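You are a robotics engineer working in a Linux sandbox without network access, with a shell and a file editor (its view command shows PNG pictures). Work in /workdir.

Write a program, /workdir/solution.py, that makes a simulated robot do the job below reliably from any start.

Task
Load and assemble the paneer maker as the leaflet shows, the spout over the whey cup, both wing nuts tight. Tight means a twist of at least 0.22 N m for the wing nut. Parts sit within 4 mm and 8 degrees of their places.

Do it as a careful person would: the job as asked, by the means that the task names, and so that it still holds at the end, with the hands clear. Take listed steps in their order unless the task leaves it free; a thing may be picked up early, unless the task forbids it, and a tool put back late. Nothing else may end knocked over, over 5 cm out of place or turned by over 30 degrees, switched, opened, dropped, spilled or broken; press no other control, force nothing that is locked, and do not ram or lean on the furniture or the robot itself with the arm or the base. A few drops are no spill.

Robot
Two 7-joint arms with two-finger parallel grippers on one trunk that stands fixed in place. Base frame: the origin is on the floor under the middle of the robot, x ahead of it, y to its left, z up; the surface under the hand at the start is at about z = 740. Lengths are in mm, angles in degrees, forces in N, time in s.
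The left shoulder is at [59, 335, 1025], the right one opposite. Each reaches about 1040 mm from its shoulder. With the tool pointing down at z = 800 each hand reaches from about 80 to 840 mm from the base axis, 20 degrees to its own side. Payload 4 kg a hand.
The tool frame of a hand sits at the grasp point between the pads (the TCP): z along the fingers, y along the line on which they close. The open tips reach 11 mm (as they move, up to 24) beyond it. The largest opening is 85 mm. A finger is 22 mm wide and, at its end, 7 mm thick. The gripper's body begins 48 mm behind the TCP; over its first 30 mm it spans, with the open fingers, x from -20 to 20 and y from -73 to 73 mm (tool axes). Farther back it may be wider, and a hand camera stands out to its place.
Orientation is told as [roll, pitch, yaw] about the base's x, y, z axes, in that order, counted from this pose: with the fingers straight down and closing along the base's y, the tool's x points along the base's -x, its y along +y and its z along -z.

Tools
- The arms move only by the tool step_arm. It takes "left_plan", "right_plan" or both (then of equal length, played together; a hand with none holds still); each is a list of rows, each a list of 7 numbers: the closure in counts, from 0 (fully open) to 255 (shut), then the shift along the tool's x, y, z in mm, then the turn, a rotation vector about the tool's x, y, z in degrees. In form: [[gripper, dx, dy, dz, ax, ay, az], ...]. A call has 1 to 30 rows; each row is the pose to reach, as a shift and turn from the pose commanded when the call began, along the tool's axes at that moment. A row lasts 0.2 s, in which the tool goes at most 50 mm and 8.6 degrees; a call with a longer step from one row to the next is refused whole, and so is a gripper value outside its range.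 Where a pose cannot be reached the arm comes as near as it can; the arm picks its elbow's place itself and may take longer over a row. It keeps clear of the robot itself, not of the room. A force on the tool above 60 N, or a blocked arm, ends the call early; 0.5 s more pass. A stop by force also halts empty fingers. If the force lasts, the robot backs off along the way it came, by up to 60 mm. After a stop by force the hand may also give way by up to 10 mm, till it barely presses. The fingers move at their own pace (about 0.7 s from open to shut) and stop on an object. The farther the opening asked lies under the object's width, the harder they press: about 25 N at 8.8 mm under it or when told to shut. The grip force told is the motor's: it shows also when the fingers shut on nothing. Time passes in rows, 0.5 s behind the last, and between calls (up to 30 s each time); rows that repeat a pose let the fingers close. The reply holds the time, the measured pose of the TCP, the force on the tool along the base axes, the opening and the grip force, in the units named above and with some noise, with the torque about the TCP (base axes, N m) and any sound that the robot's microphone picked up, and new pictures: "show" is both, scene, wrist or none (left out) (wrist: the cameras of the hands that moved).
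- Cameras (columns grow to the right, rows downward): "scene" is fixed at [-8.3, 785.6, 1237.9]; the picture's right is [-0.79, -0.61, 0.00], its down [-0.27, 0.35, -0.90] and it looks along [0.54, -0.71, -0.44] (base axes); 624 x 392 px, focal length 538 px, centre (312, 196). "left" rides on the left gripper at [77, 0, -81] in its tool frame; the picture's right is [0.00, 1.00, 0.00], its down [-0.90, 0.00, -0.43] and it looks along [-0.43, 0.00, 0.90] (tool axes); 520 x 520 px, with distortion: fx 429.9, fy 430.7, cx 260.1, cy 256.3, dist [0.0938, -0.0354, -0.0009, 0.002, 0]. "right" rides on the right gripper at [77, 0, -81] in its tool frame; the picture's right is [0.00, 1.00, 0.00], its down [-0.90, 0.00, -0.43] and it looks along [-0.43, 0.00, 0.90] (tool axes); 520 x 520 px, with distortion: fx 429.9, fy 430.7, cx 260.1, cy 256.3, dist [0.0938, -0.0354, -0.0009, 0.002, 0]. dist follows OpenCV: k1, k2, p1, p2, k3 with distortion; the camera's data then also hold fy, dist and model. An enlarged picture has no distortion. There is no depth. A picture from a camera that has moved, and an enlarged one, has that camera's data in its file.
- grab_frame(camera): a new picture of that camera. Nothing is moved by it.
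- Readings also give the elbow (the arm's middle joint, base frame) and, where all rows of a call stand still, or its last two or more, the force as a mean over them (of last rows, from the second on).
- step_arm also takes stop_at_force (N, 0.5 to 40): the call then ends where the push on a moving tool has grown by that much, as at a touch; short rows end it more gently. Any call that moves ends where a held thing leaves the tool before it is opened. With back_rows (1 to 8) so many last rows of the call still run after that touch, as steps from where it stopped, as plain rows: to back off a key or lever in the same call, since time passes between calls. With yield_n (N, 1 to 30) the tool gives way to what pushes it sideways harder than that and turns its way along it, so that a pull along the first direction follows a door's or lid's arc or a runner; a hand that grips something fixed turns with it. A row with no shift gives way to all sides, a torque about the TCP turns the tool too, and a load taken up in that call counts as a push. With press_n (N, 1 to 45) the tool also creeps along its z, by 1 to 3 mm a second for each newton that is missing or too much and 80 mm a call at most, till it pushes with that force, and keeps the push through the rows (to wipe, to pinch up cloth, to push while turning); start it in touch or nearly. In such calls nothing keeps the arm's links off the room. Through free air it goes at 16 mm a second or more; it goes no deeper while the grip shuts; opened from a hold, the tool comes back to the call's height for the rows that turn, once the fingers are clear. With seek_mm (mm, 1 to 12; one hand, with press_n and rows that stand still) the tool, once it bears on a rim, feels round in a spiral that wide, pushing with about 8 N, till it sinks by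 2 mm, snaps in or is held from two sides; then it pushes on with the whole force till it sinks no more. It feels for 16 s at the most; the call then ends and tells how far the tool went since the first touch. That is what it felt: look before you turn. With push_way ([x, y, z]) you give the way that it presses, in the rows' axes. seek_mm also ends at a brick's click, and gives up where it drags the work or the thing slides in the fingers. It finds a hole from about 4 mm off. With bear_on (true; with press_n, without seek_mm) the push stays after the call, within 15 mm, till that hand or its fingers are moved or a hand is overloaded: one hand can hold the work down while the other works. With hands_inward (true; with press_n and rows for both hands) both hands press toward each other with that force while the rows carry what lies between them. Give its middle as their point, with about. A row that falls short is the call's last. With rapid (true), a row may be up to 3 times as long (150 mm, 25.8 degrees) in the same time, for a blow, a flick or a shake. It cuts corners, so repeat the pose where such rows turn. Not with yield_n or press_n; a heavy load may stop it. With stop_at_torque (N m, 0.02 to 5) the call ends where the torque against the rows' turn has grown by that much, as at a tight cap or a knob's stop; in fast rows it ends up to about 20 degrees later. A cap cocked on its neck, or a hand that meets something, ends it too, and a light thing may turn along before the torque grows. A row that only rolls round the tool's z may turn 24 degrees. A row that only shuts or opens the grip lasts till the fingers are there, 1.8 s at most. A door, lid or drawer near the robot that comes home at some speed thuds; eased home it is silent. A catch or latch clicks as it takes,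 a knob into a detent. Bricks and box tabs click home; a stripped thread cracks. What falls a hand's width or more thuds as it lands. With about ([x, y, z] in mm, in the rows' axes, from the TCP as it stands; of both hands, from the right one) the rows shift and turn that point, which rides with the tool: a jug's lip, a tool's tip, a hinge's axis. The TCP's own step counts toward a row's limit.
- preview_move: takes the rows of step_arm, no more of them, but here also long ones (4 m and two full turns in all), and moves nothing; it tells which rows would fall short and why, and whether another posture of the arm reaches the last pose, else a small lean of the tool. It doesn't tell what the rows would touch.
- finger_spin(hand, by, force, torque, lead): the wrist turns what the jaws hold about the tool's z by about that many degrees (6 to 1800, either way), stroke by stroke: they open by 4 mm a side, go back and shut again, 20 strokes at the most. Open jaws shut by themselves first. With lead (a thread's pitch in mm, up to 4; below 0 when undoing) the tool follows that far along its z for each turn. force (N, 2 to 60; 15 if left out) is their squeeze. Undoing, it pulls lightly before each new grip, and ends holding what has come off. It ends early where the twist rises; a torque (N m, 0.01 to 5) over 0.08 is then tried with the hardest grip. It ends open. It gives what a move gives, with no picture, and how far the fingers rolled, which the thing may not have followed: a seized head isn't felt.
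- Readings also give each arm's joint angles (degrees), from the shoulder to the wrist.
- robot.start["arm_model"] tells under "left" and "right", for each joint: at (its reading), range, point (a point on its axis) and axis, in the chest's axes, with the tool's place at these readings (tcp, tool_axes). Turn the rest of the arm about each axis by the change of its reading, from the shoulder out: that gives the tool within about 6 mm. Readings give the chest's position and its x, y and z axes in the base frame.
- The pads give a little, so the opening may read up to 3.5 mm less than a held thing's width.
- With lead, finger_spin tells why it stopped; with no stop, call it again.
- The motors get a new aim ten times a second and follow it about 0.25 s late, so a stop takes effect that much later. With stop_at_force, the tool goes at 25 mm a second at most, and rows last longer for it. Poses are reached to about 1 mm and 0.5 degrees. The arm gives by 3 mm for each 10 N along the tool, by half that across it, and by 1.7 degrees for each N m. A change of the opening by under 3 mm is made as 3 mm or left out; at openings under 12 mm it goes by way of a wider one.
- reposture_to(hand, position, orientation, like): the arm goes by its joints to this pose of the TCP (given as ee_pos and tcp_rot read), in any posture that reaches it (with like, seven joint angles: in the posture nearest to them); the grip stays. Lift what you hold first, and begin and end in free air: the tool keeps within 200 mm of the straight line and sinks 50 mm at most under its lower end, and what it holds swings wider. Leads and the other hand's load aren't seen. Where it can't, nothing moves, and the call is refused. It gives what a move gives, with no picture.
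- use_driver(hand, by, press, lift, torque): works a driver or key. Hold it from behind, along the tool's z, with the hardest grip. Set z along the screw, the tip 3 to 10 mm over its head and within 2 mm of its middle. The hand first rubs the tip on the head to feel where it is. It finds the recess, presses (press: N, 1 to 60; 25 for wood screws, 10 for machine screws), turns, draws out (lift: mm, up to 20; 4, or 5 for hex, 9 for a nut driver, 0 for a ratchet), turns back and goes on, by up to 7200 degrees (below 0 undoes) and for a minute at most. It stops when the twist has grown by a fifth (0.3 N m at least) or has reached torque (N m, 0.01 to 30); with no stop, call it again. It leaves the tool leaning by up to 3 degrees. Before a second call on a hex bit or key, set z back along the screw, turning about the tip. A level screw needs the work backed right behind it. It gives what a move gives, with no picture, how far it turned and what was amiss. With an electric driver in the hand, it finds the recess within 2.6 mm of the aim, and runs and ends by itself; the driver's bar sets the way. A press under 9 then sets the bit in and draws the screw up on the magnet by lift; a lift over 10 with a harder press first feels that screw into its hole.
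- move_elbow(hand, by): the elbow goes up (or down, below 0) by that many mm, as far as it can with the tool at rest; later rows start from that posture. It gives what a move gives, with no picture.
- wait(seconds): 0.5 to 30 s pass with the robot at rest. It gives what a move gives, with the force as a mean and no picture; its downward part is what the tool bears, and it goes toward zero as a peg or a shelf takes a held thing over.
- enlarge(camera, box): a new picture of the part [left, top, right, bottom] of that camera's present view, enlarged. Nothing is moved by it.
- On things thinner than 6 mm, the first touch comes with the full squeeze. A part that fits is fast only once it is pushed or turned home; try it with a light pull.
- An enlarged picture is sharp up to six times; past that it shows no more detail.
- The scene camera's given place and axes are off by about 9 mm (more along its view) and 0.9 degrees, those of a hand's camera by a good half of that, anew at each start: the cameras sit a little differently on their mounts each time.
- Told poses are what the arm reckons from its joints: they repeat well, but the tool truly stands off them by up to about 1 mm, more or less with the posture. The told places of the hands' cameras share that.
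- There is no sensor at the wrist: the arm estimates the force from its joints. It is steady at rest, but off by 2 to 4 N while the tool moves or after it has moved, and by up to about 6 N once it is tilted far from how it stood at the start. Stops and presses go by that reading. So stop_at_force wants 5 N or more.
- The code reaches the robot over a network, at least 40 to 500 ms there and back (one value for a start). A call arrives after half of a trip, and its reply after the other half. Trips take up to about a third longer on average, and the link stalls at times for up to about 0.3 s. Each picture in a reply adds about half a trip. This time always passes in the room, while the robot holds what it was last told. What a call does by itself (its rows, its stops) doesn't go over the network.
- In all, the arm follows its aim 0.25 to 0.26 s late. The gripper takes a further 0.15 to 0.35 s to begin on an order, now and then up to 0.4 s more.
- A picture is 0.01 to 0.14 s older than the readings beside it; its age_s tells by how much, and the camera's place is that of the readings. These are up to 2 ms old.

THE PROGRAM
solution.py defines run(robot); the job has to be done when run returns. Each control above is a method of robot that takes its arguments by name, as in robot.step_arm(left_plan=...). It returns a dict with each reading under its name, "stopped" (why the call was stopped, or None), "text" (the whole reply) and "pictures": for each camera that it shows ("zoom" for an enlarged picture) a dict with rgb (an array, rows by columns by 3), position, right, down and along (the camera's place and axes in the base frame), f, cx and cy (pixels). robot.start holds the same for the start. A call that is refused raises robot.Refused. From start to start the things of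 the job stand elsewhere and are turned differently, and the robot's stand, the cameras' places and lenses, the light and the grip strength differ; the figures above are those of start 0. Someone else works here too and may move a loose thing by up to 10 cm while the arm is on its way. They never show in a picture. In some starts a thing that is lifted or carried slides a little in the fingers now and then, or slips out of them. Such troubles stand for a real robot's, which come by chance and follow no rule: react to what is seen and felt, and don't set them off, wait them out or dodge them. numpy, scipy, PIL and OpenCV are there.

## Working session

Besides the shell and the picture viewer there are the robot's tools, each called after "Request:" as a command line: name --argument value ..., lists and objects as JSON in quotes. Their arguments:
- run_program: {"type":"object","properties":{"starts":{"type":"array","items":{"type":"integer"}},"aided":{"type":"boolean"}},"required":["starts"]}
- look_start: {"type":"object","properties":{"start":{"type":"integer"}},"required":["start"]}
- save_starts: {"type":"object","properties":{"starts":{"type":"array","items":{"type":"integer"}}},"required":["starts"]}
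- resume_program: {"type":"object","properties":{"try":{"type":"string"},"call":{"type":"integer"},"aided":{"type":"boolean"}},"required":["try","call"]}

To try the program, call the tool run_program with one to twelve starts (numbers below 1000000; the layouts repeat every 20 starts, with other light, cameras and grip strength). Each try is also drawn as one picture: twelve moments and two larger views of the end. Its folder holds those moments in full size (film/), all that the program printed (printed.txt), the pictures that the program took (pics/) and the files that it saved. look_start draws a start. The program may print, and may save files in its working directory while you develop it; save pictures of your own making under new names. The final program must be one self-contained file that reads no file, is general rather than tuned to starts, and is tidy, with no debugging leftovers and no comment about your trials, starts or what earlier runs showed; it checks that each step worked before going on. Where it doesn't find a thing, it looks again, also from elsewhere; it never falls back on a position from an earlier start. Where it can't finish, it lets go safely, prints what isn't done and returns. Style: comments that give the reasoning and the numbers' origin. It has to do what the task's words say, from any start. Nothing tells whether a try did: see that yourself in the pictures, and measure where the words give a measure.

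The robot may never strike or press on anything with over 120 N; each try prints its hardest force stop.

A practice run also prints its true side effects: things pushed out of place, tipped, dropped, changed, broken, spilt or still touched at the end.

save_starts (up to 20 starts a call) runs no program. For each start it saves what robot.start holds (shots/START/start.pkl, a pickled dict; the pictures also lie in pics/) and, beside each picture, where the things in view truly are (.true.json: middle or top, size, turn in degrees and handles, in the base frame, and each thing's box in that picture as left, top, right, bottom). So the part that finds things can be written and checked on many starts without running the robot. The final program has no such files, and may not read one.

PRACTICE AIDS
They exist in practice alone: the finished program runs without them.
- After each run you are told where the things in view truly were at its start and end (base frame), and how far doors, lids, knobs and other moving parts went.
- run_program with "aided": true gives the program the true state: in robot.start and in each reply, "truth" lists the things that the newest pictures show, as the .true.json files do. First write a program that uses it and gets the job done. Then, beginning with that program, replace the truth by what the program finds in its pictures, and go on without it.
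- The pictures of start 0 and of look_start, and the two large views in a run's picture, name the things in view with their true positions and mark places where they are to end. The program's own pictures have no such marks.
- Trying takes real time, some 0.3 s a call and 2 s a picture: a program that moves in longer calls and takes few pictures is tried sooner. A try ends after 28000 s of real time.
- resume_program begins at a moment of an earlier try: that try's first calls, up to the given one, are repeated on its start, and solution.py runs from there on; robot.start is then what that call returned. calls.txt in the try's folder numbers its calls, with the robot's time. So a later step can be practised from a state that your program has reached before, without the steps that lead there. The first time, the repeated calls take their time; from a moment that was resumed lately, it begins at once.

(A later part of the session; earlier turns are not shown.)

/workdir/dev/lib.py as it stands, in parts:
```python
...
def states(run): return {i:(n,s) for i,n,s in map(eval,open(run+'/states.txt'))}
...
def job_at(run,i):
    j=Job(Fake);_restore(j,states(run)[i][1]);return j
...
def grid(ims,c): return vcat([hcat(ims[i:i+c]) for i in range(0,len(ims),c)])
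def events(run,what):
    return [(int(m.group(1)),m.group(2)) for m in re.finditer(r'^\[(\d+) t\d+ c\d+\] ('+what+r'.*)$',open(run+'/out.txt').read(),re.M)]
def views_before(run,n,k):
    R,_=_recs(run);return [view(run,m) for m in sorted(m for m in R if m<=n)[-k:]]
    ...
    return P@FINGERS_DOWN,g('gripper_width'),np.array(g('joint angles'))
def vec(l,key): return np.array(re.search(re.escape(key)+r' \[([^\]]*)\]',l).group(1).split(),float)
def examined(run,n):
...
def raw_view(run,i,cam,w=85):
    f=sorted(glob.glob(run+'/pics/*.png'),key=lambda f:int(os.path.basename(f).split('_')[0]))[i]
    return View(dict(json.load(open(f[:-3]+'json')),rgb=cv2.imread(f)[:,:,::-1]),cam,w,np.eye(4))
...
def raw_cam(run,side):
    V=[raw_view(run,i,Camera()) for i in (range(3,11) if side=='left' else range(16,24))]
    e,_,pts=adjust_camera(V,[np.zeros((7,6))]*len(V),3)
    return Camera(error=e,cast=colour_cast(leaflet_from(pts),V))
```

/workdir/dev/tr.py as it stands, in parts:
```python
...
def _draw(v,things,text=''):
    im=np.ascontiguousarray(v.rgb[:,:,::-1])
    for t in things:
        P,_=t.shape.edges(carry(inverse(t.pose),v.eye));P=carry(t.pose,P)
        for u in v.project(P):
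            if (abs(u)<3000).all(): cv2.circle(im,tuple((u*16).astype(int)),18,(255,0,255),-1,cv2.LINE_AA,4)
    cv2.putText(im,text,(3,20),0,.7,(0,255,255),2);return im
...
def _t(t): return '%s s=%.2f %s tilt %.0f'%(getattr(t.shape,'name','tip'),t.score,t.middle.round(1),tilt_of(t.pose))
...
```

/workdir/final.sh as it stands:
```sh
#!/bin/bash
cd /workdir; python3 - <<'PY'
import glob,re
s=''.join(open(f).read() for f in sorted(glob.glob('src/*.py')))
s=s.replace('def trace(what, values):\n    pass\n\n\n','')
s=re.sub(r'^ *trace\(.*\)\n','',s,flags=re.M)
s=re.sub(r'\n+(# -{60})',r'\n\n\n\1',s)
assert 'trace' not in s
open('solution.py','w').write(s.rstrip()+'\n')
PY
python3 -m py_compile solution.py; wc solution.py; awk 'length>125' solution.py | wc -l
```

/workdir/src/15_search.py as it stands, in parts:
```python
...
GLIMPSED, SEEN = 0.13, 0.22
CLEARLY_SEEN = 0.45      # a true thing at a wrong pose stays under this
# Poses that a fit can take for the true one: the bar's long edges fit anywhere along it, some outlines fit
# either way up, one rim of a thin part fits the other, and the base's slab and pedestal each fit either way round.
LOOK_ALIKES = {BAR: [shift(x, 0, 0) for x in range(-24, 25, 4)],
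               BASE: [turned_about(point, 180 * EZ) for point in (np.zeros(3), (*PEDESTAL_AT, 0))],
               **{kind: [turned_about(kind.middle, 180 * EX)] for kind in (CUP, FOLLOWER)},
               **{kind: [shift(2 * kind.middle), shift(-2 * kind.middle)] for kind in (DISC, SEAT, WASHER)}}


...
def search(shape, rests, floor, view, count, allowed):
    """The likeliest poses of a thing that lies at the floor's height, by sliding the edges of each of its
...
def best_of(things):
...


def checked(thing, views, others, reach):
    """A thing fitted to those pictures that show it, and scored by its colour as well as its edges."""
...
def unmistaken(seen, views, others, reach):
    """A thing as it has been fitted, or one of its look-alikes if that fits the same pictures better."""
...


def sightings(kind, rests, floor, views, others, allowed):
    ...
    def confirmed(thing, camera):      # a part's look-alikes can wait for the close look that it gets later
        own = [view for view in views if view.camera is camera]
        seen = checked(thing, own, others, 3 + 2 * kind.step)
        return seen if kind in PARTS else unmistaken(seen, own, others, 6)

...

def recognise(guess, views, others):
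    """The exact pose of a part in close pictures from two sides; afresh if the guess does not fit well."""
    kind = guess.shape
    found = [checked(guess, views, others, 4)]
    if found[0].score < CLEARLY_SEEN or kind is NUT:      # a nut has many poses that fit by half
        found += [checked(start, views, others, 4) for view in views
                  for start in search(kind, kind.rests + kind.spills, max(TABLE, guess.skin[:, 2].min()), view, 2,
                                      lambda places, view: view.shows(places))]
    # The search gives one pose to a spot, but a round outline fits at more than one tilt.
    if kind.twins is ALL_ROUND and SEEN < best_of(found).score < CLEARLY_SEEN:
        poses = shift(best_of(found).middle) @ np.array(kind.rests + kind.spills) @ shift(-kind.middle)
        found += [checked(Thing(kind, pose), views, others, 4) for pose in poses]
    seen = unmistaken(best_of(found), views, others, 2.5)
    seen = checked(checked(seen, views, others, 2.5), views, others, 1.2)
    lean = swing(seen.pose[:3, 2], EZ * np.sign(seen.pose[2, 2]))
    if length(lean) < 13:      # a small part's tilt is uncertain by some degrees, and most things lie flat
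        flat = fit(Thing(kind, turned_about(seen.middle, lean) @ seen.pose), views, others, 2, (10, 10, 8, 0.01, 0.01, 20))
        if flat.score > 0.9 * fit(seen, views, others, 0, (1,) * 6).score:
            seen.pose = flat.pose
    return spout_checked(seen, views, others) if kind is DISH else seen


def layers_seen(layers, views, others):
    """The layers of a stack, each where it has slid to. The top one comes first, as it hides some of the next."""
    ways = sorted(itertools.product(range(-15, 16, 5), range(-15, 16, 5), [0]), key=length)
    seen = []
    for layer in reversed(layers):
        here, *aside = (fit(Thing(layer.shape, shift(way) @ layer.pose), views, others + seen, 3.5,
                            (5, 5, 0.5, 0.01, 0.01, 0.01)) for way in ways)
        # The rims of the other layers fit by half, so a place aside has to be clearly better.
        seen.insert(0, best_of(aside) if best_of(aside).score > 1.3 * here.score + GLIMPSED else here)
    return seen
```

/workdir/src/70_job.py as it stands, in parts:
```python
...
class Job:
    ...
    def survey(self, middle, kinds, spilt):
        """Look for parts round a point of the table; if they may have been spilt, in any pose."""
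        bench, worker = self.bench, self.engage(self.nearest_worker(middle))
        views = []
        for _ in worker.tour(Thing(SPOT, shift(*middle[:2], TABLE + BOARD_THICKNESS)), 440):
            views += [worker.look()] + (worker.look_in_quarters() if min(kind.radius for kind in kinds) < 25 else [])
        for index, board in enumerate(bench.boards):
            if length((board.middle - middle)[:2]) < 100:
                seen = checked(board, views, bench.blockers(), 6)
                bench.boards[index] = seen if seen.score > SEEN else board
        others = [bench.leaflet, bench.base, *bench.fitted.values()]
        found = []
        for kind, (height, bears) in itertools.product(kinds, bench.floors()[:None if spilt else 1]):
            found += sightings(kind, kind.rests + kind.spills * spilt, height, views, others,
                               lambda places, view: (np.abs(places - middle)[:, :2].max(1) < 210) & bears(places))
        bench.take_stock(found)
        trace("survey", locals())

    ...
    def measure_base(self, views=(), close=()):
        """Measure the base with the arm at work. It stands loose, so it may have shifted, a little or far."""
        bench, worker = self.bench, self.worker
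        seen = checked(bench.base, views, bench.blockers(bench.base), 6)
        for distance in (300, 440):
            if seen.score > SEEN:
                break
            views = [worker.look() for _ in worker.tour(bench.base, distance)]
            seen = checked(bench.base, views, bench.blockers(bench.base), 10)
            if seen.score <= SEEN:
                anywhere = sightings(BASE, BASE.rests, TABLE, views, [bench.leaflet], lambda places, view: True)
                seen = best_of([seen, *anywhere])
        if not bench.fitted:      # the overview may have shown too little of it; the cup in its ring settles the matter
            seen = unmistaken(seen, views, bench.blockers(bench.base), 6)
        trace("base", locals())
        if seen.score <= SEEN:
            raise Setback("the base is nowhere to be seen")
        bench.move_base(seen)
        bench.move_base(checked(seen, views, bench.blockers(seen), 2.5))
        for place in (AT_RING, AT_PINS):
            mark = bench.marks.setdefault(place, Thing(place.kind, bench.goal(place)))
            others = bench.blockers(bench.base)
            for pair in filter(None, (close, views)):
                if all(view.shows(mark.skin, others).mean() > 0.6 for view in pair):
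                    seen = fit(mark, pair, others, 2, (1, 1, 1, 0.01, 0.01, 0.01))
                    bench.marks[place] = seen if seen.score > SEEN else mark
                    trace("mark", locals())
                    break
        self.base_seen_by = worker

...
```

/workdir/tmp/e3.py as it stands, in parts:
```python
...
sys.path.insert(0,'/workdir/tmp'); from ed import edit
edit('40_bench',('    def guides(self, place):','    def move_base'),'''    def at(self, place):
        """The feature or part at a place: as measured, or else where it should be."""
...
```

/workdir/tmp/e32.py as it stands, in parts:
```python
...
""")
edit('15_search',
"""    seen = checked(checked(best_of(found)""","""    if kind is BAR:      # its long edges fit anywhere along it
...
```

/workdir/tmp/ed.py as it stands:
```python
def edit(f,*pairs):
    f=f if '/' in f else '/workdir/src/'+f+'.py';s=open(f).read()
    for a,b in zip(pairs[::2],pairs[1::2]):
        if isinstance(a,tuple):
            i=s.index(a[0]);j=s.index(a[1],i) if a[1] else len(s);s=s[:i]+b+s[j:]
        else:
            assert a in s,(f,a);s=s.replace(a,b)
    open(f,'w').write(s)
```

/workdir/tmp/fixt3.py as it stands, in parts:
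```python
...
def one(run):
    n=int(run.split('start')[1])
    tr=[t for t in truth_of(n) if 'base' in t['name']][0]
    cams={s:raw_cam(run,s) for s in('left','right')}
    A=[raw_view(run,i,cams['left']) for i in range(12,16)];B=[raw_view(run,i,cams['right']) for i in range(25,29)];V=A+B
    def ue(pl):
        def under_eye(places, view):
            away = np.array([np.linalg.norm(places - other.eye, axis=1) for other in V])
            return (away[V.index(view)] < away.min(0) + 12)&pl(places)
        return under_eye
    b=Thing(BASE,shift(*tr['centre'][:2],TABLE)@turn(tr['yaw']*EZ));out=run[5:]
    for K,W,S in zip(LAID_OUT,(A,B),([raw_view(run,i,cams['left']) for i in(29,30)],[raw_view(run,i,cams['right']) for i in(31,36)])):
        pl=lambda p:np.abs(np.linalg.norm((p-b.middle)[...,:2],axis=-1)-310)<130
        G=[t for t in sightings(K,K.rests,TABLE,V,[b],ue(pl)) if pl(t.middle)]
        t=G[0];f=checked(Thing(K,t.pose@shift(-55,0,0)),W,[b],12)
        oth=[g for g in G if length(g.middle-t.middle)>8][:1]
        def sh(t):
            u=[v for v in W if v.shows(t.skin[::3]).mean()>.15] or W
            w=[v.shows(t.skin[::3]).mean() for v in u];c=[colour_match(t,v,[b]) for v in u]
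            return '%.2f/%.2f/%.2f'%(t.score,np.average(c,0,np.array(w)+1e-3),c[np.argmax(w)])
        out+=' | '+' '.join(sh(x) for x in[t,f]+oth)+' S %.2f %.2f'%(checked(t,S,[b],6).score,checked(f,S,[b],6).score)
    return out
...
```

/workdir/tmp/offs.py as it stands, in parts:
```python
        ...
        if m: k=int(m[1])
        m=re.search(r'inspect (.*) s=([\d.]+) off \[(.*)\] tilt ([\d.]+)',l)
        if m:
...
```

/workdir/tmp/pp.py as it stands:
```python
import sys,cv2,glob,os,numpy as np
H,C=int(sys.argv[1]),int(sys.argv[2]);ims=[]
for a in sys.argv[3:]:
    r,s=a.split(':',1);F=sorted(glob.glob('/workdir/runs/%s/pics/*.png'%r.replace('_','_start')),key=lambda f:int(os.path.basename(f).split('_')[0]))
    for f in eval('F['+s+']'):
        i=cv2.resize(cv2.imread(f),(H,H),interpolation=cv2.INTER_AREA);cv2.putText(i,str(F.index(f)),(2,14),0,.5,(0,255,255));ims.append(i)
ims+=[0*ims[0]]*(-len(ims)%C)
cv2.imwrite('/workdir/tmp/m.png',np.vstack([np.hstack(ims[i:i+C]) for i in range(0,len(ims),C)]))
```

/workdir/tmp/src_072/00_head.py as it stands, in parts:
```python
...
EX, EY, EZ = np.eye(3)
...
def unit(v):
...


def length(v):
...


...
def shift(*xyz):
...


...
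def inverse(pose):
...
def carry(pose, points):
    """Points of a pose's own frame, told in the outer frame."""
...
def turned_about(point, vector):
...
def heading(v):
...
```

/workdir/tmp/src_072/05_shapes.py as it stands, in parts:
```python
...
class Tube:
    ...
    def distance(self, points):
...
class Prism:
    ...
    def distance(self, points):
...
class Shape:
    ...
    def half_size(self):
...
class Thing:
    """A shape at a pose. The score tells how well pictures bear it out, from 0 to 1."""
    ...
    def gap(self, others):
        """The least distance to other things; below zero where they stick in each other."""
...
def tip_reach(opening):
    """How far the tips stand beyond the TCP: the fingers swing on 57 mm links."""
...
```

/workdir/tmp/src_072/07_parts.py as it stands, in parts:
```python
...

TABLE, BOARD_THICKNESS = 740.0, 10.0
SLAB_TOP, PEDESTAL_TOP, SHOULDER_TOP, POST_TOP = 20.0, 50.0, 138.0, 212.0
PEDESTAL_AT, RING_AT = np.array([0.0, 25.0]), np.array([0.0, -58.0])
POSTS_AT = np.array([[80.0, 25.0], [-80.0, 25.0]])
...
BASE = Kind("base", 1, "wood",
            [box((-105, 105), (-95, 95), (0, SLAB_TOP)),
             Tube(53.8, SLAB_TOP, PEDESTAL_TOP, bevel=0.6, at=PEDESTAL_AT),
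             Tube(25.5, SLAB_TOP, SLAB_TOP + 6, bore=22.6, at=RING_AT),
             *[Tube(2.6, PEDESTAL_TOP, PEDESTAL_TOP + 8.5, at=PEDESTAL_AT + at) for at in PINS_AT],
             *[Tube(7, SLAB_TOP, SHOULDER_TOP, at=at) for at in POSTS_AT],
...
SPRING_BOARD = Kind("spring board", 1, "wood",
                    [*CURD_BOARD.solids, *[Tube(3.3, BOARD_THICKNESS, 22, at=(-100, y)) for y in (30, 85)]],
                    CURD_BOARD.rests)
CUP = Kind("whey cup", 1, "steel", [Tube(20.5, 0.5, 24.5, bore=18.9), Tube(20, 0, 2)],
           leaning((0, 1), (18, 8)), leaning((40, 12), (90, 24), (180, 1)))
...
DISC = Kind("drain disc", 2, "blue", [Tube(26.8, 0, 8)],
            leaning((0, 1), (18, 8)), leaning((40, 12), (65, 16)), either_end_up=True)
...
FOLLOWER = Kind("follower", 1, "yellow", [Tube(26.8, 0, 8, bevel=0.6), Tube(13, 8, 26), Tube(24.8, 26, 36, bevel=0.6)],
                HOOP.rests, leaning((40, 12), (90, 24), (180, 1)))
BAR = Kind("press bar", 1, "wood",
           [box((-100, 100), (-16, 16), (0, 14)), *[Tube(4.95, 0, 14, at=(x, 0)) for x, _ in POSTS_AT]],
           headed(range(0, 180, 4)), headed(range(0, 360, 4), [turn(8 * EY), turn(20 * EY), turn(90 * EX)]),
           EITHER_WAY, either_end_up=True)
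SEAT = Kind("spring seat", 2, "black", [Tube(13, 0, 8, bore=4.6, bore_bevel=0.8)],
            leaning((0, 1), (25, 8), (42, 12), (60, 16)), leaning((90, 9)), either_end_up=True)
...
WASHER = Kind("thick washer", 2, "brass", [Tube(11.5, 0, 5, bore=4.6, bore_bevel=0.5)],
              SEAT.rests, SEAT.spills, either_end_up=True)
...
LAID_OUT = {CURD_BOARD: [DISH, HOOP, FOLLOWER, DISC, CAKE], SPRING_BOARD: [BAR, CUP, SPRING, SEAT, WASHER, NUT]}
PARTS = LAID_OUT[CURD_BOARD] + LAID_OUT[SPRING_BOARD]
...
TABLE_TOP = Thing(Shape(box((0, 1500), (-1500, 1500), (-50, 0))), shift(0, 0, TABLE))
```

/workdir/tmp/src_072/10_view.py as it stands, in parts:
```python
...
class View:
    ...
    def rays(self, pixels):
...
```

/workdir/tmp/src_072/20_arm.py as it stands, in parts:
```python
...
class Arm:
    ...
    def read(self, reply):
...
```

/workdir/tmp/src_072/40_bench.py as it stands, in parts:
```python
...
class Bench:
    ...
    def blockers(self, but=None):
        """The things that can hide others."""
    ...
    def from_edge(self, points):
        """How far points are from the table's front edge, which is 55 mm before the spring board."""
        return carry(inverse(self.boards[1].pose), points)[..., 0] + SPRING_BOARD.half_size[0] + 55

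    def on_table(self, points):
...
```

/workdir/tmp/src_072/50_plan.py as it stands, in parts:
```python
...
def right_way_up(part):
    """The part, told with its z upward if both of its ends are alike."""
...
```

```bash
cd /workdir && python - <<'E'
exec(open('tmp/ed.py').read())
edit('07_parts','''TABLE, BOARD_THICKNESS = 740.0, 10.0
''','''TABLE, BOARD_THICKNESS = 740.0, 10.0
BOARD_FROM_EDGE = 55.0      # the boards lie about so far behind the table's front edge
''')
edit('40_bench','''        """How far points are from the table's front edge, which is 55 mm before the spring board."""
        return carry(inverse(self.boards[1].pose), points)[..., 0] + SPRING_BOARD.half_size[0] + 55
''','''        """How far points are from the table's front edge, with which the spring board lies square."""
        return carry(inverse(self.boards[1].pose), points)[..., 0] + SPRING_BOARD.half_size[0] + BOARD_FROM_EDGE
''')
edit('15_search','''# either way up, one rim of a thin part fits the other, and the base's slab and pedestal each fit either way round.
LOOK_ALIKES = {BAR: [shift(x, 0, 0) for x in range(-24, 25, 4)],
               BASE: [turned_about(point, 180 * EZ) for point in (np.zeros(3), (*PEDESTAL_AT, 0))],
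               **{kind: [turned_about(kind.middle, 180 * EX)] for kind in (CUP, FOLLOWER)},
               **{kind: [shift(2 * kind.middle), shift(-2 * kind.middle)] for kind in (DISC, SEAT, WASHER)}}
''','''# either way up, one rim of a thin part fits the other, the base's slab and pedestal each fit either way round,
# and the table's front edge can pass for a board's.
LOOK_ALIKES = {BAR: [shift(x, 0, 0) for x in range(-24, 25, 4)],
               **{kind: [turned_about(kind.middle, 180 * EX)] for kind in (CUP, FOLLOWER)},
               **{kind: [shift(2 * kind.middle), shift(-2 * kind.middle)] for kind in (DISC, SEAT, WASHER)},
               BASE: [turned_about(point, 180 * EZ) for point in (np.zeros(3), (*PEDESTAL_AT, 0))],
               **{kind: [shift(BOARD_FROM_EDGE * EX)] for kind in LAID_OUT}}
''')
edit('15_search','unmistaken(seen, own, others, 6)','unmistaken(seen, own, others, 12)')
edit('70_job','''                seen = checked(board, views, bench.blockers(), 6)
''','''                seen = unmistaken(checked(board, views, bench.blockers(), 6), views, bench.blockers(), 12)
''')
E
sed -e 's/shift(-55,0,0)),W,\[b\],12)/shift(-55,0,0)),W,[b],12);p=Thing(K,t.pose@shift(55,0,0))/' -e "s/^        out+=' | '+' '.join.*/        ff=unmistaken(f,W,[b],12);fs=unmistaken(checked(f,S,[b],6),S,[b],12);out+=' | true %.2f +55 %.2f; survey %.2f +55 %.2f; from false: %4.0f %4.0f'%(t.score,checked(p,W,[b],12).score,checked(t,S,[b],6).score,checked(p,S,[b],12).score,length(ff.middle-t.middle),length(fs.middle-t.middle))/" -e "s/;out=run\[5:\]/;F=sightings(BASE,BASE.rests,TABLE,V,[],ue(lambda p:True))[0];out=run[5:]+' base %.2f %3.0f'%(F.score,length((inverse(b.pose)@F.pose-np.eye(4))[:3]))/" tmp/fixt3.py > tmp/fixt4.py; OMP_NUM_THREADS=1 timeout 570 python tmp/fixt4.py
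```

```text
070_start400 base 0.46   2 | true 0.40 +55 0.14; survey 0.45 +55 0.17; from false:    0    1 | true 0.44 +55 0.12; survey 0.44 +55 0.20; from false:    0    2
070_start401 base 0.49   1 | true 0.38 +55 0.19; survey 0.41 +55 0.16; from false:    0    1 | true 0.52 +55 0.12; survey 0.45 +55 0.24; from false:    0    2
070_start406 base 0.52   1 | true 0.35 +55 0.09; survey 0.32 +55 0.11; from false:    0    2 | true 0.45 +55 0.10; survey 0.40 +55 0.10; from false:    0    2
070_start407 base 0.49   1 | true 0.33 +55 0.07; survey 0.32 +55 0.10; from false:    0    0 | true 0.39 +55 0.05; survey 0.32 +55 0.09; from false:    0    1
070_start410 base 0.56   1 | true 0.43 +55 0.08; survey 0.33 +55 0.12; from false:    0    0 | true 0.46 +55 0.11; survey 0.47 +55 0.13; from false:    0    0
070_start411 base 0.58   1 | true 0.35 +55 0.17; survey 0.46 +55 0.16; from false:    0    1 | true 0.43 +55 0.11; survey 0.40 +55 0.16; from false:    0    3
070_start412 base 0.64   1 | true 0.37 +55 0.10; survey 0.35 +55 0.08; from false:    0    2 | true 0.49 +55 0.13; survey 0.43 +55 0.12; from false:    0    2
070_start413 base 0.50   2 | true 0.32 +55 0.06; survey 0.40 +55 0.09; from false:    0    0 | true 0.48 +55 0.14; survey 0.39 +55 0.11; from false:    0    3
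070_start414 base 0.55   1 | true 0.40 +55 0.16; survey 0.53 +55 0.16; from false:    0    0 | true 0.50 +55 0.10; survey 0.39 +55 0.18; from false:    0    2
070_start416 base 0.62   1 | true 0.39 +55 0.13; survey 0.32 +55 0.15; from false:    0    1 | true 0.55 +55 0.12; survey 0.46 +55 0.18; from false:    0    1
070_start417 base 0.55   2 | true 0.46 +55 0.16; survey 0.43 +55 0.09; from false:    0    3 | true 0.37 +55 0.13; survey 0.40 +55 0.14; from false:    0    2
070_start419 base 0.53   3 | true 0.30 +55 0.10; survey 0.44 +55 0.12; from false:    0    2 | true 0.38 +55 0.11; survey 0.38 +55 0.13; from false:    0    3
072_start422 base 0.52   1 | true 0.36 +55 0.14; survey 0.41 +55 0.15; from false:    0    1 | true 0.36 +55 0.13; survey 0.35 +55 0.17; from false:    0    4
072_start423 base 0.51   1 | true 0.32 +55 0.11; survey 0.29 +55 0.13; from false:   53    3 | true 0.41 +55 0.12; survey 0.41 +55 0.13; from false:    0    4
072_start424 base 0.60   1 | true 0.41 +55 0.08; survey 0.40 +55 0.12; from false:    0    1 | true 0.44 +55 0.12; survey 0.41 +55 0.13; from false:    0    2
072_start425 base 0.56   1 | true 0.38 +55 0.10; survey 0.48 +55 0.15; from false:    0    1 | true 0.44 +55 0.10; survey 0.48 +55 0.16; from false:    0    2
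072_start427 base 0.51   1 | true 0.32 +55 0.06; survey 0.30 +55 0.09; from false:    0    1 | true 0.42 +55 0.06; survey 0.34 +55 0.09; from false:    0    1
072_start428 base 0.51   1 | true 0.34 +55 0.09; survey 0.30 +55 0.14; from false:    0    4 | true 0.48 +55 0.10; survey 0.42 +55 0.16; from false:    0    2
072_start429 base 0.63   1 | true 0.45 +55 0.13; survey 0.44 +55 0.13; from false:    0    1 | true 0.39 +55 0.11; survey 0.42 +55 0.15; from false:    0    2
072_start432 base 0.60   2 | true 0.34 +55 0.08; survey 0.34 +55 0.08; from false:    0    2 | true 0.42 +55 0.12; survey 0.45 +55 0.16; from false:    0    1
072_start435 base 0.59   2 | true 0.44 +55 0.14; survey 0.41 +55 0.12; from false:    0    2 | true 0.44 +55 0.13; survey 0.37 +55 0.10; from false:    0    3
072_start438 base 0.57   2 | true 0.41 +55 0.10; survey 0.43 +55 0.14; from false:    0    1 | true 0.43 +55 0.11; survey 0.45 +55 0.16; from false:    0    0
072_start439 base 0.57   0 | true 0.34 +55 0.09; survey 0.32 +55 0.07; from false:    0    5 | true 0.43 +55 0.10; survey 0.44 +55 0.18; from false:    0    4
```

```bash
cd /workdir && python - <<'E'
exec(open('tmp/ed.py').read())
edit('70_job','''        if not bench.fitted:      # the overview may have shown too little of it; the cup in its ring settles the matter
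''','''        if not bench.marks:      # this is the first close look, and the overview may have shown too little of it
''')
import glob,cv2,numpy as np,os
F=sorted(glob.glob('runs/072_start432/pics/*.png'),key=lambda f:int(os.path.basename(f).split('_')[0]))
print(len(F))
E
python tmp/pp.py 200 8 072_432:135:191
```

```text
258
```

View /workdir/tmp/m.png

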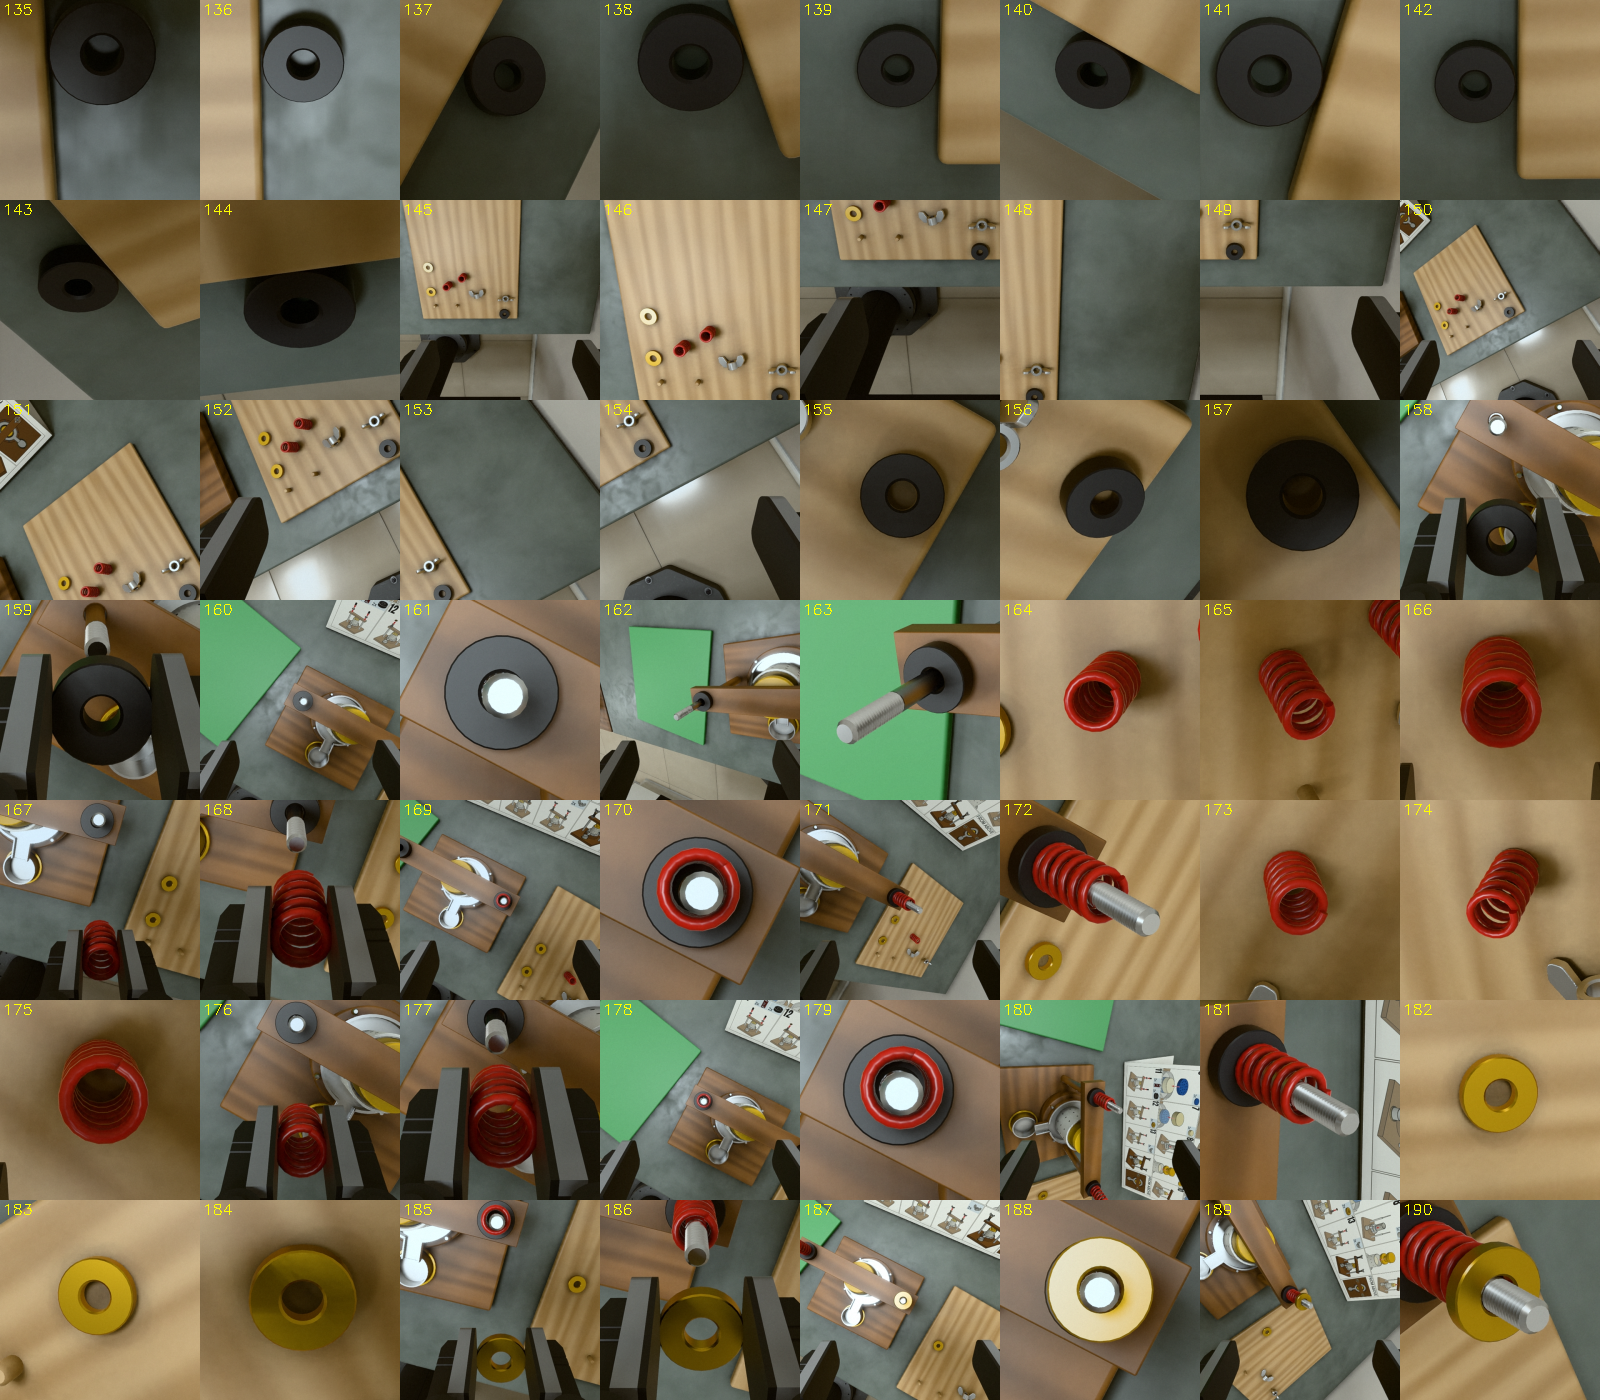

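```bash
cd /workdir && cat > tmp/s432.py <<'E'
exec(open('dev/lib.py').read())
run='runs/072_start432'
cam=raw_cam(run,'right')
S=[raw_view(run,i,cam) for i in(145,150)]
b=checked(Thing(SPRING_BOARD,shift(668,-311,740)),S,[],20);b=checked(b,S,[],4);print('board',b.score,b.pose[:3,3],heading(b.pose[:,0]))
ims=[]
for i in(133,136,139,142):
    V=[raw_view(run,k,cam) for k in(i,i+1)]
    g=Thing(SEAT,shift(514,-401,740))
    s=right_way_up(recognise(g,V,[]))
    print(i,_t(s),'gap %.1f'%s.gap([b,TABLE_TOP]),['%.2f'%checked(Thing(SEAT,s.pose@o),V,[],2.5).score for o in LOOK_ALIKES[SEAT]])
    P=raw_view(run,i+2,cam);print('   pregrasp tool',carry(P.tool,(0,0,42)),'z',P.tool[:3,2],'y',P.tool[:3,1], 'tips',carry(P.tool,(0,0,42+tip_reach(26))))
    ims+=[_draw(v,[s,b]) for v in V+[P]]
cv2.imwrite('tmp/m.png',cv2.resize(grid(ims,3),None,fx=.7,fy=.7))
E
python tmp/s432.py
```

```text
board 0.44108490675839906 [ 667.89 -310.65  739.99] -0.22977667684101855
133 spring seat s=0.55 [ 513.5 -403.1  742.9] tilt 0 gap -1.1 ['0.26', '0.38']
   pregrasp tool [ 513.51 -397.69  777.25] z [ 0.01 -0.24 -0.97] y [-1.    0.05 -0.02] tips [ 513.7  -403.32  754.12]
136 spring seat s=0.61 [ 514.2 -403.   743.5] tilt 0 gap -0.5 ['0.61', '0.61']
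   pregrasp tool [ 516.24 -403.16  778.87] z [ 0.03  0.1  -0.99] y [ 0.94 -0.33 -0.01] tips [ 516.92 -400.82  755.19]
139 spring seat s=0.62 [ 513.6 -403.   742.7] tilt 0 gap -1.3 ['0.25', '0.34']
   pregrasp tool [ 519.23 -402.62  776.52] z [-0.    0.25 -0.97] y [0.96 0.27 0.07] tips [ 519.15 -396.59  753.49]
142 spring seat s=0.69 [ 513.5 -402.9  743. ] tilt 0 gap -1.0 ['0.31', '0.38']
   pregrasp tool [ 514.7  -403.87  766.68] z [-0.34  0.06 -0.94] y [-0.18 -0.98  0.  ] tips [ 506.71 -402.48  744.3 ]
```

View /workdir/tmp/m.png

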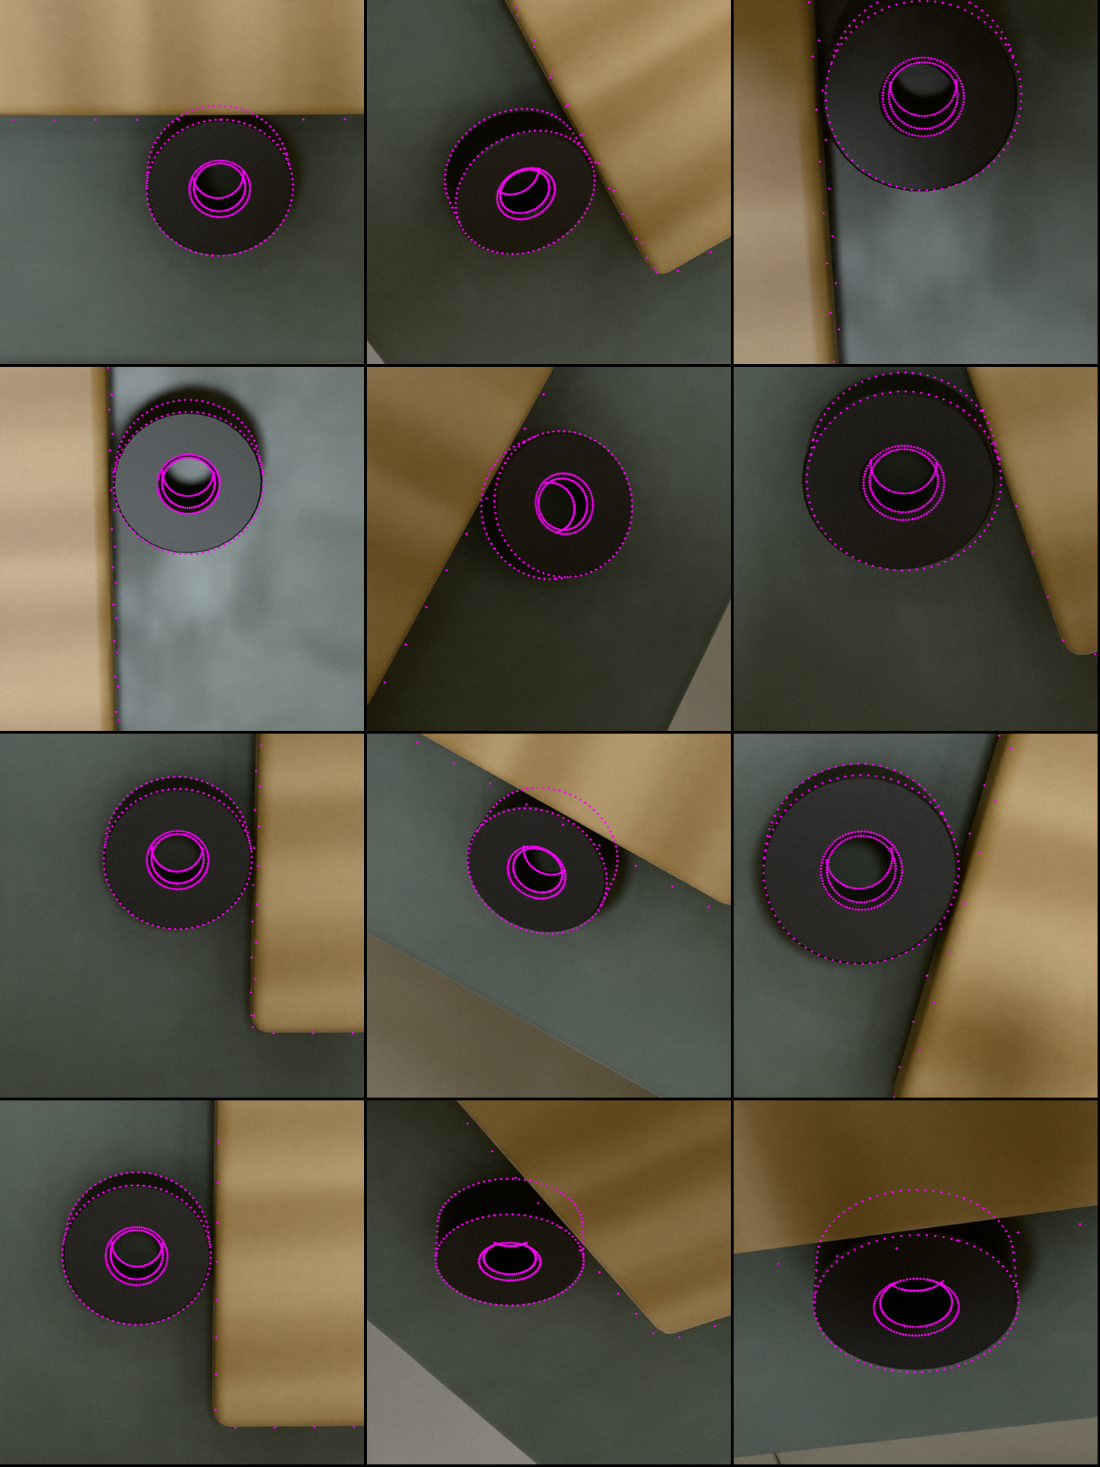

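```bash
cd /workdir && cat > tmp/s432b.py <<'E'
exec(open('dev/lib.py').read())
run='runs/072_start432'
cam=raw_cam(run,'right')
S=[raw_view(run,i,cam) for i in(145,150)]
b=checked(Thing(SPRING_BOARD,shift(668,-311,740)),S,[],20);b=checked(b,S,[],4)
ims=[]
for i in(133,136,139,142):
    V=[raw_view(run,k,cam) for k in(i,i+1)]
    # where the enlargements are centred
    A=[];c=[]
    for v in V:
        r=v.rays((260,260));M=np.eye(3)-np.outer(r,r);A.append(M);c.append(M@v.eye)
    g0=np.linalg.lstsq(np.vstack(A),np.concatenate(c),rcond=None)[0];print(i,'guess',g0)
    g=Thing(SEAT,shift(g0-SEAT.middle))
    f=checked(g,V,[],4);s=right_way_up(recognise(g,V,[]))
    print('    first',_t(f),' ->',_t(s),'gap %.1f'%s.gap([b,TABLE_TOP]),[_t(checked(Thing(SEAT,s.pose@o),V,[],2.5))[11:] for o in LOOK_ALIKES[SEAT]])
    ims+=[_draw(v,[s]) for v in V]
cv2.imwrite('tmp/m.png',cv2.resize(grid(ims,4),None,fx=.7,fy=.7))
E
python tmp/s432b.py
```

```text
133 guess [ 518.2  -396.39  756.07]
    first spring seat s=0.10 [ 519.6 -395.   760. ] tilt 11  -> spring seat s=0.26 [ 513.8 -395.2  753.3] tilt 6 gap 0.6 [' s=0.14 [ 513.7 -396.2  760.4] tilt 11', ' s=0.13 [ 514.2 -394.5  744. ] tilt 11']
136 guess [ 514.93 -393.18  753.66]
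    first spring seat s=0.10 [ 514.6 -392.9  745.4] tilt 7  -> spring seat s=0.29 [ 514.3 -407.7  755.2] tilt 14 gap 0.5 [' s=0.14 [ 514.7 -405.   761.2] tilt 12', ' s=0.12 [ 514.8 -410.4  748.7] tilt 16']
139 guess [ 514.43 -408.88  757.43]
    first spring seat s=0.10 [ 514.4 -410.4  750.2] tilt 13  -> spring seat s=0.26 [ 520.9 -403.4  752.8] tilt 7 gap -1.2 [' s=0.13 [ 519.8 -402.   760.3] tilt 10', ' s=0.11 [ 522.1 -404.8  744.3] tilt 7']
142 guess [ 520.97 -405.04  753.29]
    first spring seat s=0.10 [ 521.3 -403.4  757. ] tilt 5  -> spring seat s=0.39 [ 513.4 -406.1  734.1] tilt 0 gap -9.9 [' s=0.69 [ 513.6 -402.8  743.3] tilt 2', ' s=0.23 [ 513.  -409.7  723.8] tilt 5']
```

View /workdir/tmp/m.png

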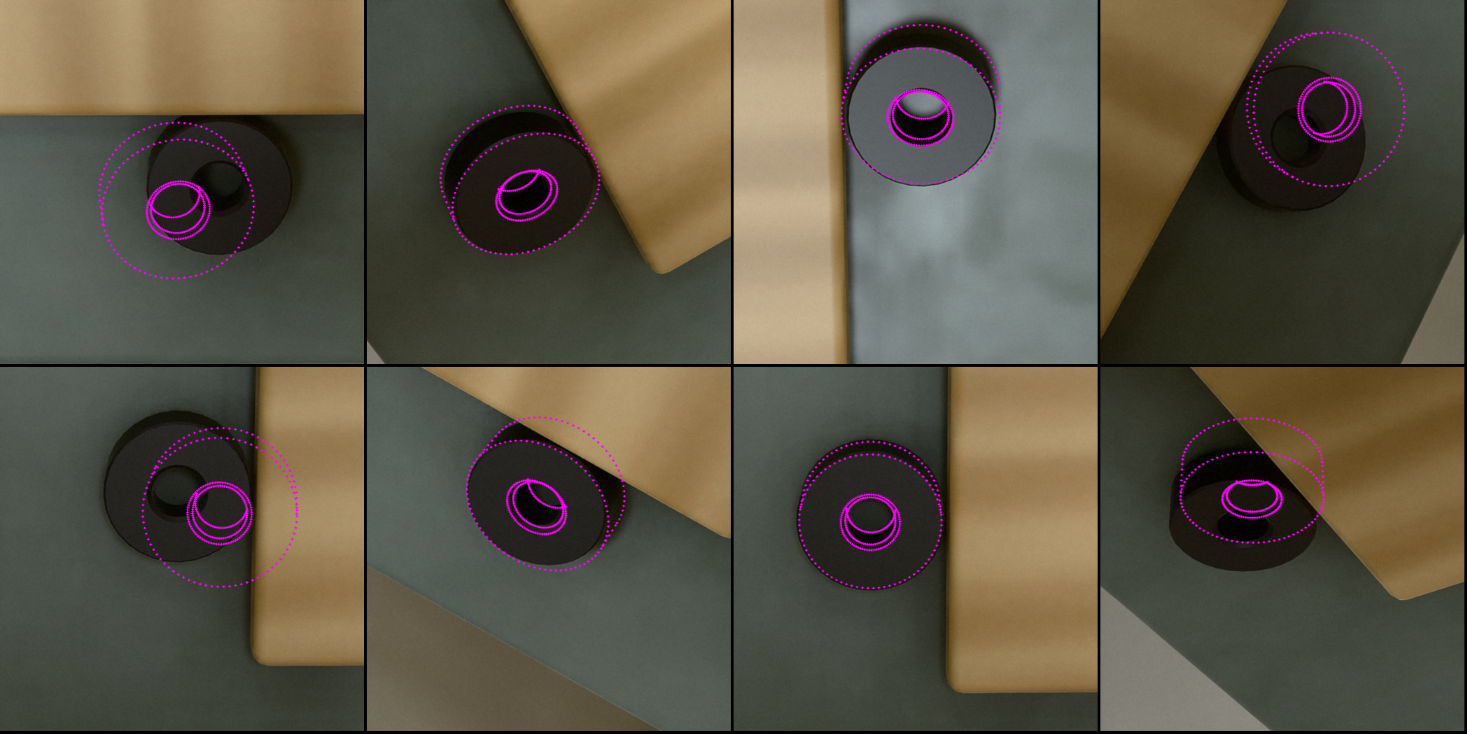

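```bash
cd /workdir && python - <<'E'
exec(open('tmp/ed.py').read())
edit('15_search','''    # The search gives one pose to a spot, but a round outline fits at more than one tilt.
''','''    # The search takes the guess's height. If that is wrong, a pose fits one picture alone, at the wrong distance.
    if SEEN < (best := best_of(found)).score < CLEARLY_SEEN:
        found += [checked(Thing(kind, shift(far * unit(best.middle - view.eye)) @ best.pose), views, others, 4)
                  for view in views for far in (-18, -12, -6, 6, 12, 18)]
    # The search gives one pose to a spot, but a round outline fits at more than one tilt.
''')
E
python tmp/s432b.py | grep -o "\-> spring seat s=[^']*"
cat > tmp/reg.py <<'E'
exec(open('dev/lib.py').read())
from multiprocessing import Pool
new=recognise
src=open('tmp/src_072/15_search.py').read();i=src.index('def recognise');exec(src[i:src.index('def layers_seen')].replace('def recognise','def old'))
def one(run):
    out=[];S=states(run)
    for n,l in events(run,'examine'):
        s=float(re.search(r's=([\d.]+)',l).group(1))
        if s>=.5: continue
        K=[k for k in PARTS if k.name in l][0]
        m=np.array(re.search(r'\[([^\]]*)\]',l).group(1).split(),float)-vec(l,'moved');V=views_before(run,n,2)
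        j=job_at(run,max(i for i in S if S[i][0]<=n));near=sorted((t for t in j.bench.loose if t.shape is K),key=lambda t:length(t.middle-m))
        R=near[0].pose@np.diag([1,1,1,0])+np.diag([0,0,0,1]) if near else np.eye(4);R[:3,3]=0
        g=Thing(K,shift(m)@R@shift(-K.middle));O=j.bench.blockers(near[0] if near else None)
        a,b=old(g,V,O),new(g,V,O)
        out.append('%s %d %s run %.2f old %.2f new %.2f d %.1f %s'%(run[-3:],n,K.name,s,a.score,b.score,length(a.middle-b.middle),'<<<' if length(a.middle-b.middle)>1 else ''))
    return out
with Pool(2) as p:
    for r in p.imap(one,sorted(glob.glob('runs/070_*'))): print('\n'.join(r),flush=True)
E
OMP_NUM_THREADS=1 timeout 560 python tmp/reg.py
```

```text
-> spring seat s=0.55 [ 513.5 -403.1  742.9] tilt 0 gap -1.1 [
-> spring seat s=0.61 [ 514.2 -403.   743.5] tilt 0 gap -0.5 [
-> spring seat s=0.62 [ 513.6 -403.   742.7] tilt 0 gap -1.3 [
-> spring seat s=0.69 [ 513.5 -402.9  743. ] tilt 0 gap -1.0 [
400 267 follower run 0.47 old 0.48 new 0.48 d 0.0 

406 281 follower run 0.49 old 0.49 new 0.49 d 0.0 
407 312 press bar run 0.33 old 0.34 new 0.34 d 0.0 
410 320 follower run 0.49 old 0.48 new 0.48 d 0.0 
411 173 cake of curd run 0.47 old 0.47 new 0.47 d 0.0 
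411 226 cake of curd run 0.00 old 0.00 new 0.00 d 0.0 
411 535 wing nut run 0.49 old 0.48 new 0.48 d 0.0 
412 243 cheese hoop run 0.00 old 0.00 new 0.00 d 0.0 
412 282 follower run 0.47 old 0.47 new 0.47 d 0.0 
412 583 wing nut run 0.46 old 0.46 new 0.46 d 0.0 
413 111 drip dish run 0.49 old 0.49 new 0.49 d 0.0 
414 223 cake of curd run 0.00 old 0.00 new 0.00 d 2.1 <<<
414 292 follower run 0.49 old 0.51 new 0.51 d 0.0 
414 514 wing nut run 0.48 old 0.48 new 0.48 d 0.0 
416 241 cheese hoop run 0.48 old 0.48 new 0.48 d 0.0 
417 279 follower run 0.00 old 0.00 new 0.00 d 0.0 
417 287 follower run 0.49 old 0.48 new 0.48 d 0.0 
419 111 drip dish run 0.47 old 0.47 new 0.47 d 0.0 
419 246 cheese hoop run 0.46 old 0.46 new 0.46 d 0.0 
419 486 wing nut run 0.48 old 0.48 new 0.48 d 0.0 
```

```bash
cd /workdir && ./final.sh && cp solution.py tmp/solution_073.py && rm -rf tmp/src_073 && cp -r src tmp/src_073 && diff tmp/solution_072.py solution.py
```

```text
  2350  15554 123677 solution.py
0
351a352
> BOARD_FROM_EDGE = 55.0      # the boards lie about so far behind the table's front edge
634c635,636
< # either way up, and one rim of a thin part fits the other.
---
> # either way up, one rim of a thin part fits the other, the base's slab and pedestal each fit either way round,
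> # and the table's front edge can pass for a board's.
637c639,641
<                **{kind: [shift(2 * kind.middle), shift(-2 * kind.middle)] for kind in (DISC, SEAT, WASHER)}}
---
>                **{kind: [shift(2 * kind.middle), shift(-2 * kind.middle)] for kind in (DISC, SEAT, WASHER)},
>                BASE: [turned_about(point, 180 * EZ) for point in (np.zeros(3), (*PEDESTAL_AT, 0))],
>                **{kind: [shift(BOARD_FROM_EDGE * EX)] for kind in LAID_OUT}}
736a741,746
> def unmistaken(seen, views, others, reach):
>     """A thing as it has been fitted, or one of its look-alikes if that fits the same pictures better."""
>     return best_of([seen, *(checked(Thing(seen.shape, seen.pose @ other), views, others, reach)
>                             for other in LOOK_ALIKES.get(seen.shape, ()))])
> 
> 
741a752,756
>     def confirmed(thing, camera):      # a part's look-alikes can wait for the close look that it gets later
>         own = [view for view in views if view.camera is camera]
>         seen = checked(thing, own, others, 3 + 2 * kind.step)
>         return seen if kind in PARTS else unmistaken(seen, own, others, 12)
> 
743,744c758
<     found = [checked(thing, [view for view in views if view.camera is camera], others, 3 + 2 * kind.step)
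<              for thing, camera in sorted(found, key=lambda pair: -pair[0].score)[:4 * kind.count + 3]]
---
>     found = [confirmed(*pair) for pair in sorted(found, key=lambda pair: -pair[0].score)[:4 * kind.count + 3]]
763a778,781
>     # The search takes the guess's height. If that is wrong, a pose fits one picture alone, at the wrong distance.
>     if SEEN < (best := best_of(found)).score < CLEARLY_SEEN:
>         found += [checked(Thing(kind, shift(far * unit(best.middle - view.eye)) @ best.pose), views, others, 4)
>                   for view in views for far in (-18, -12, -6, 6, 12, 18)]
768,769c786,787
<     found += [checked(Thing(kind, best_of(found).pose @ other), views, others, 2.5) for other in LOOK_ALIKES.get(kind, ())]
<     seen = checked(checked(best_of(found), views, others, 2.5), views, others, 1.2)
---
>     seen = unmistaken(best_of(found), views, others, 2.5)
>     seen = checked(checked(seen, views, others, 2.5), views, others, 1.2)
1237,1238c1255,1256
<         """How far points are from the table's front edge, which is 55 mm before the spring board."""
<         return carry(inverse(self.boards[1].pose), points)[..., 0] + SPRING_BOARD.half_size[0] + 55
---
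>         """How far points are from the table's front edge, with which the spring board lies square."""
>         return carry(inverse(self.boards[1].pose), points)[..., 0] + SPRING_BOARD.half_size[0] + BOARD_FROM_EDGE
2038c2056
<                 seen = checked(board, views, bench.blockers(), 6)
---
>                 seen = unmistaken(checked(board, views, bench.blockers(), 6), views, bench.blockers(), 12)
2092a2111,2112
>         if not bench.marks:      # this is the first close look, and the overview may have shown too little of it
>             seen = unmistaken(seen, views, bench.blockers(bench.base), 6)
```

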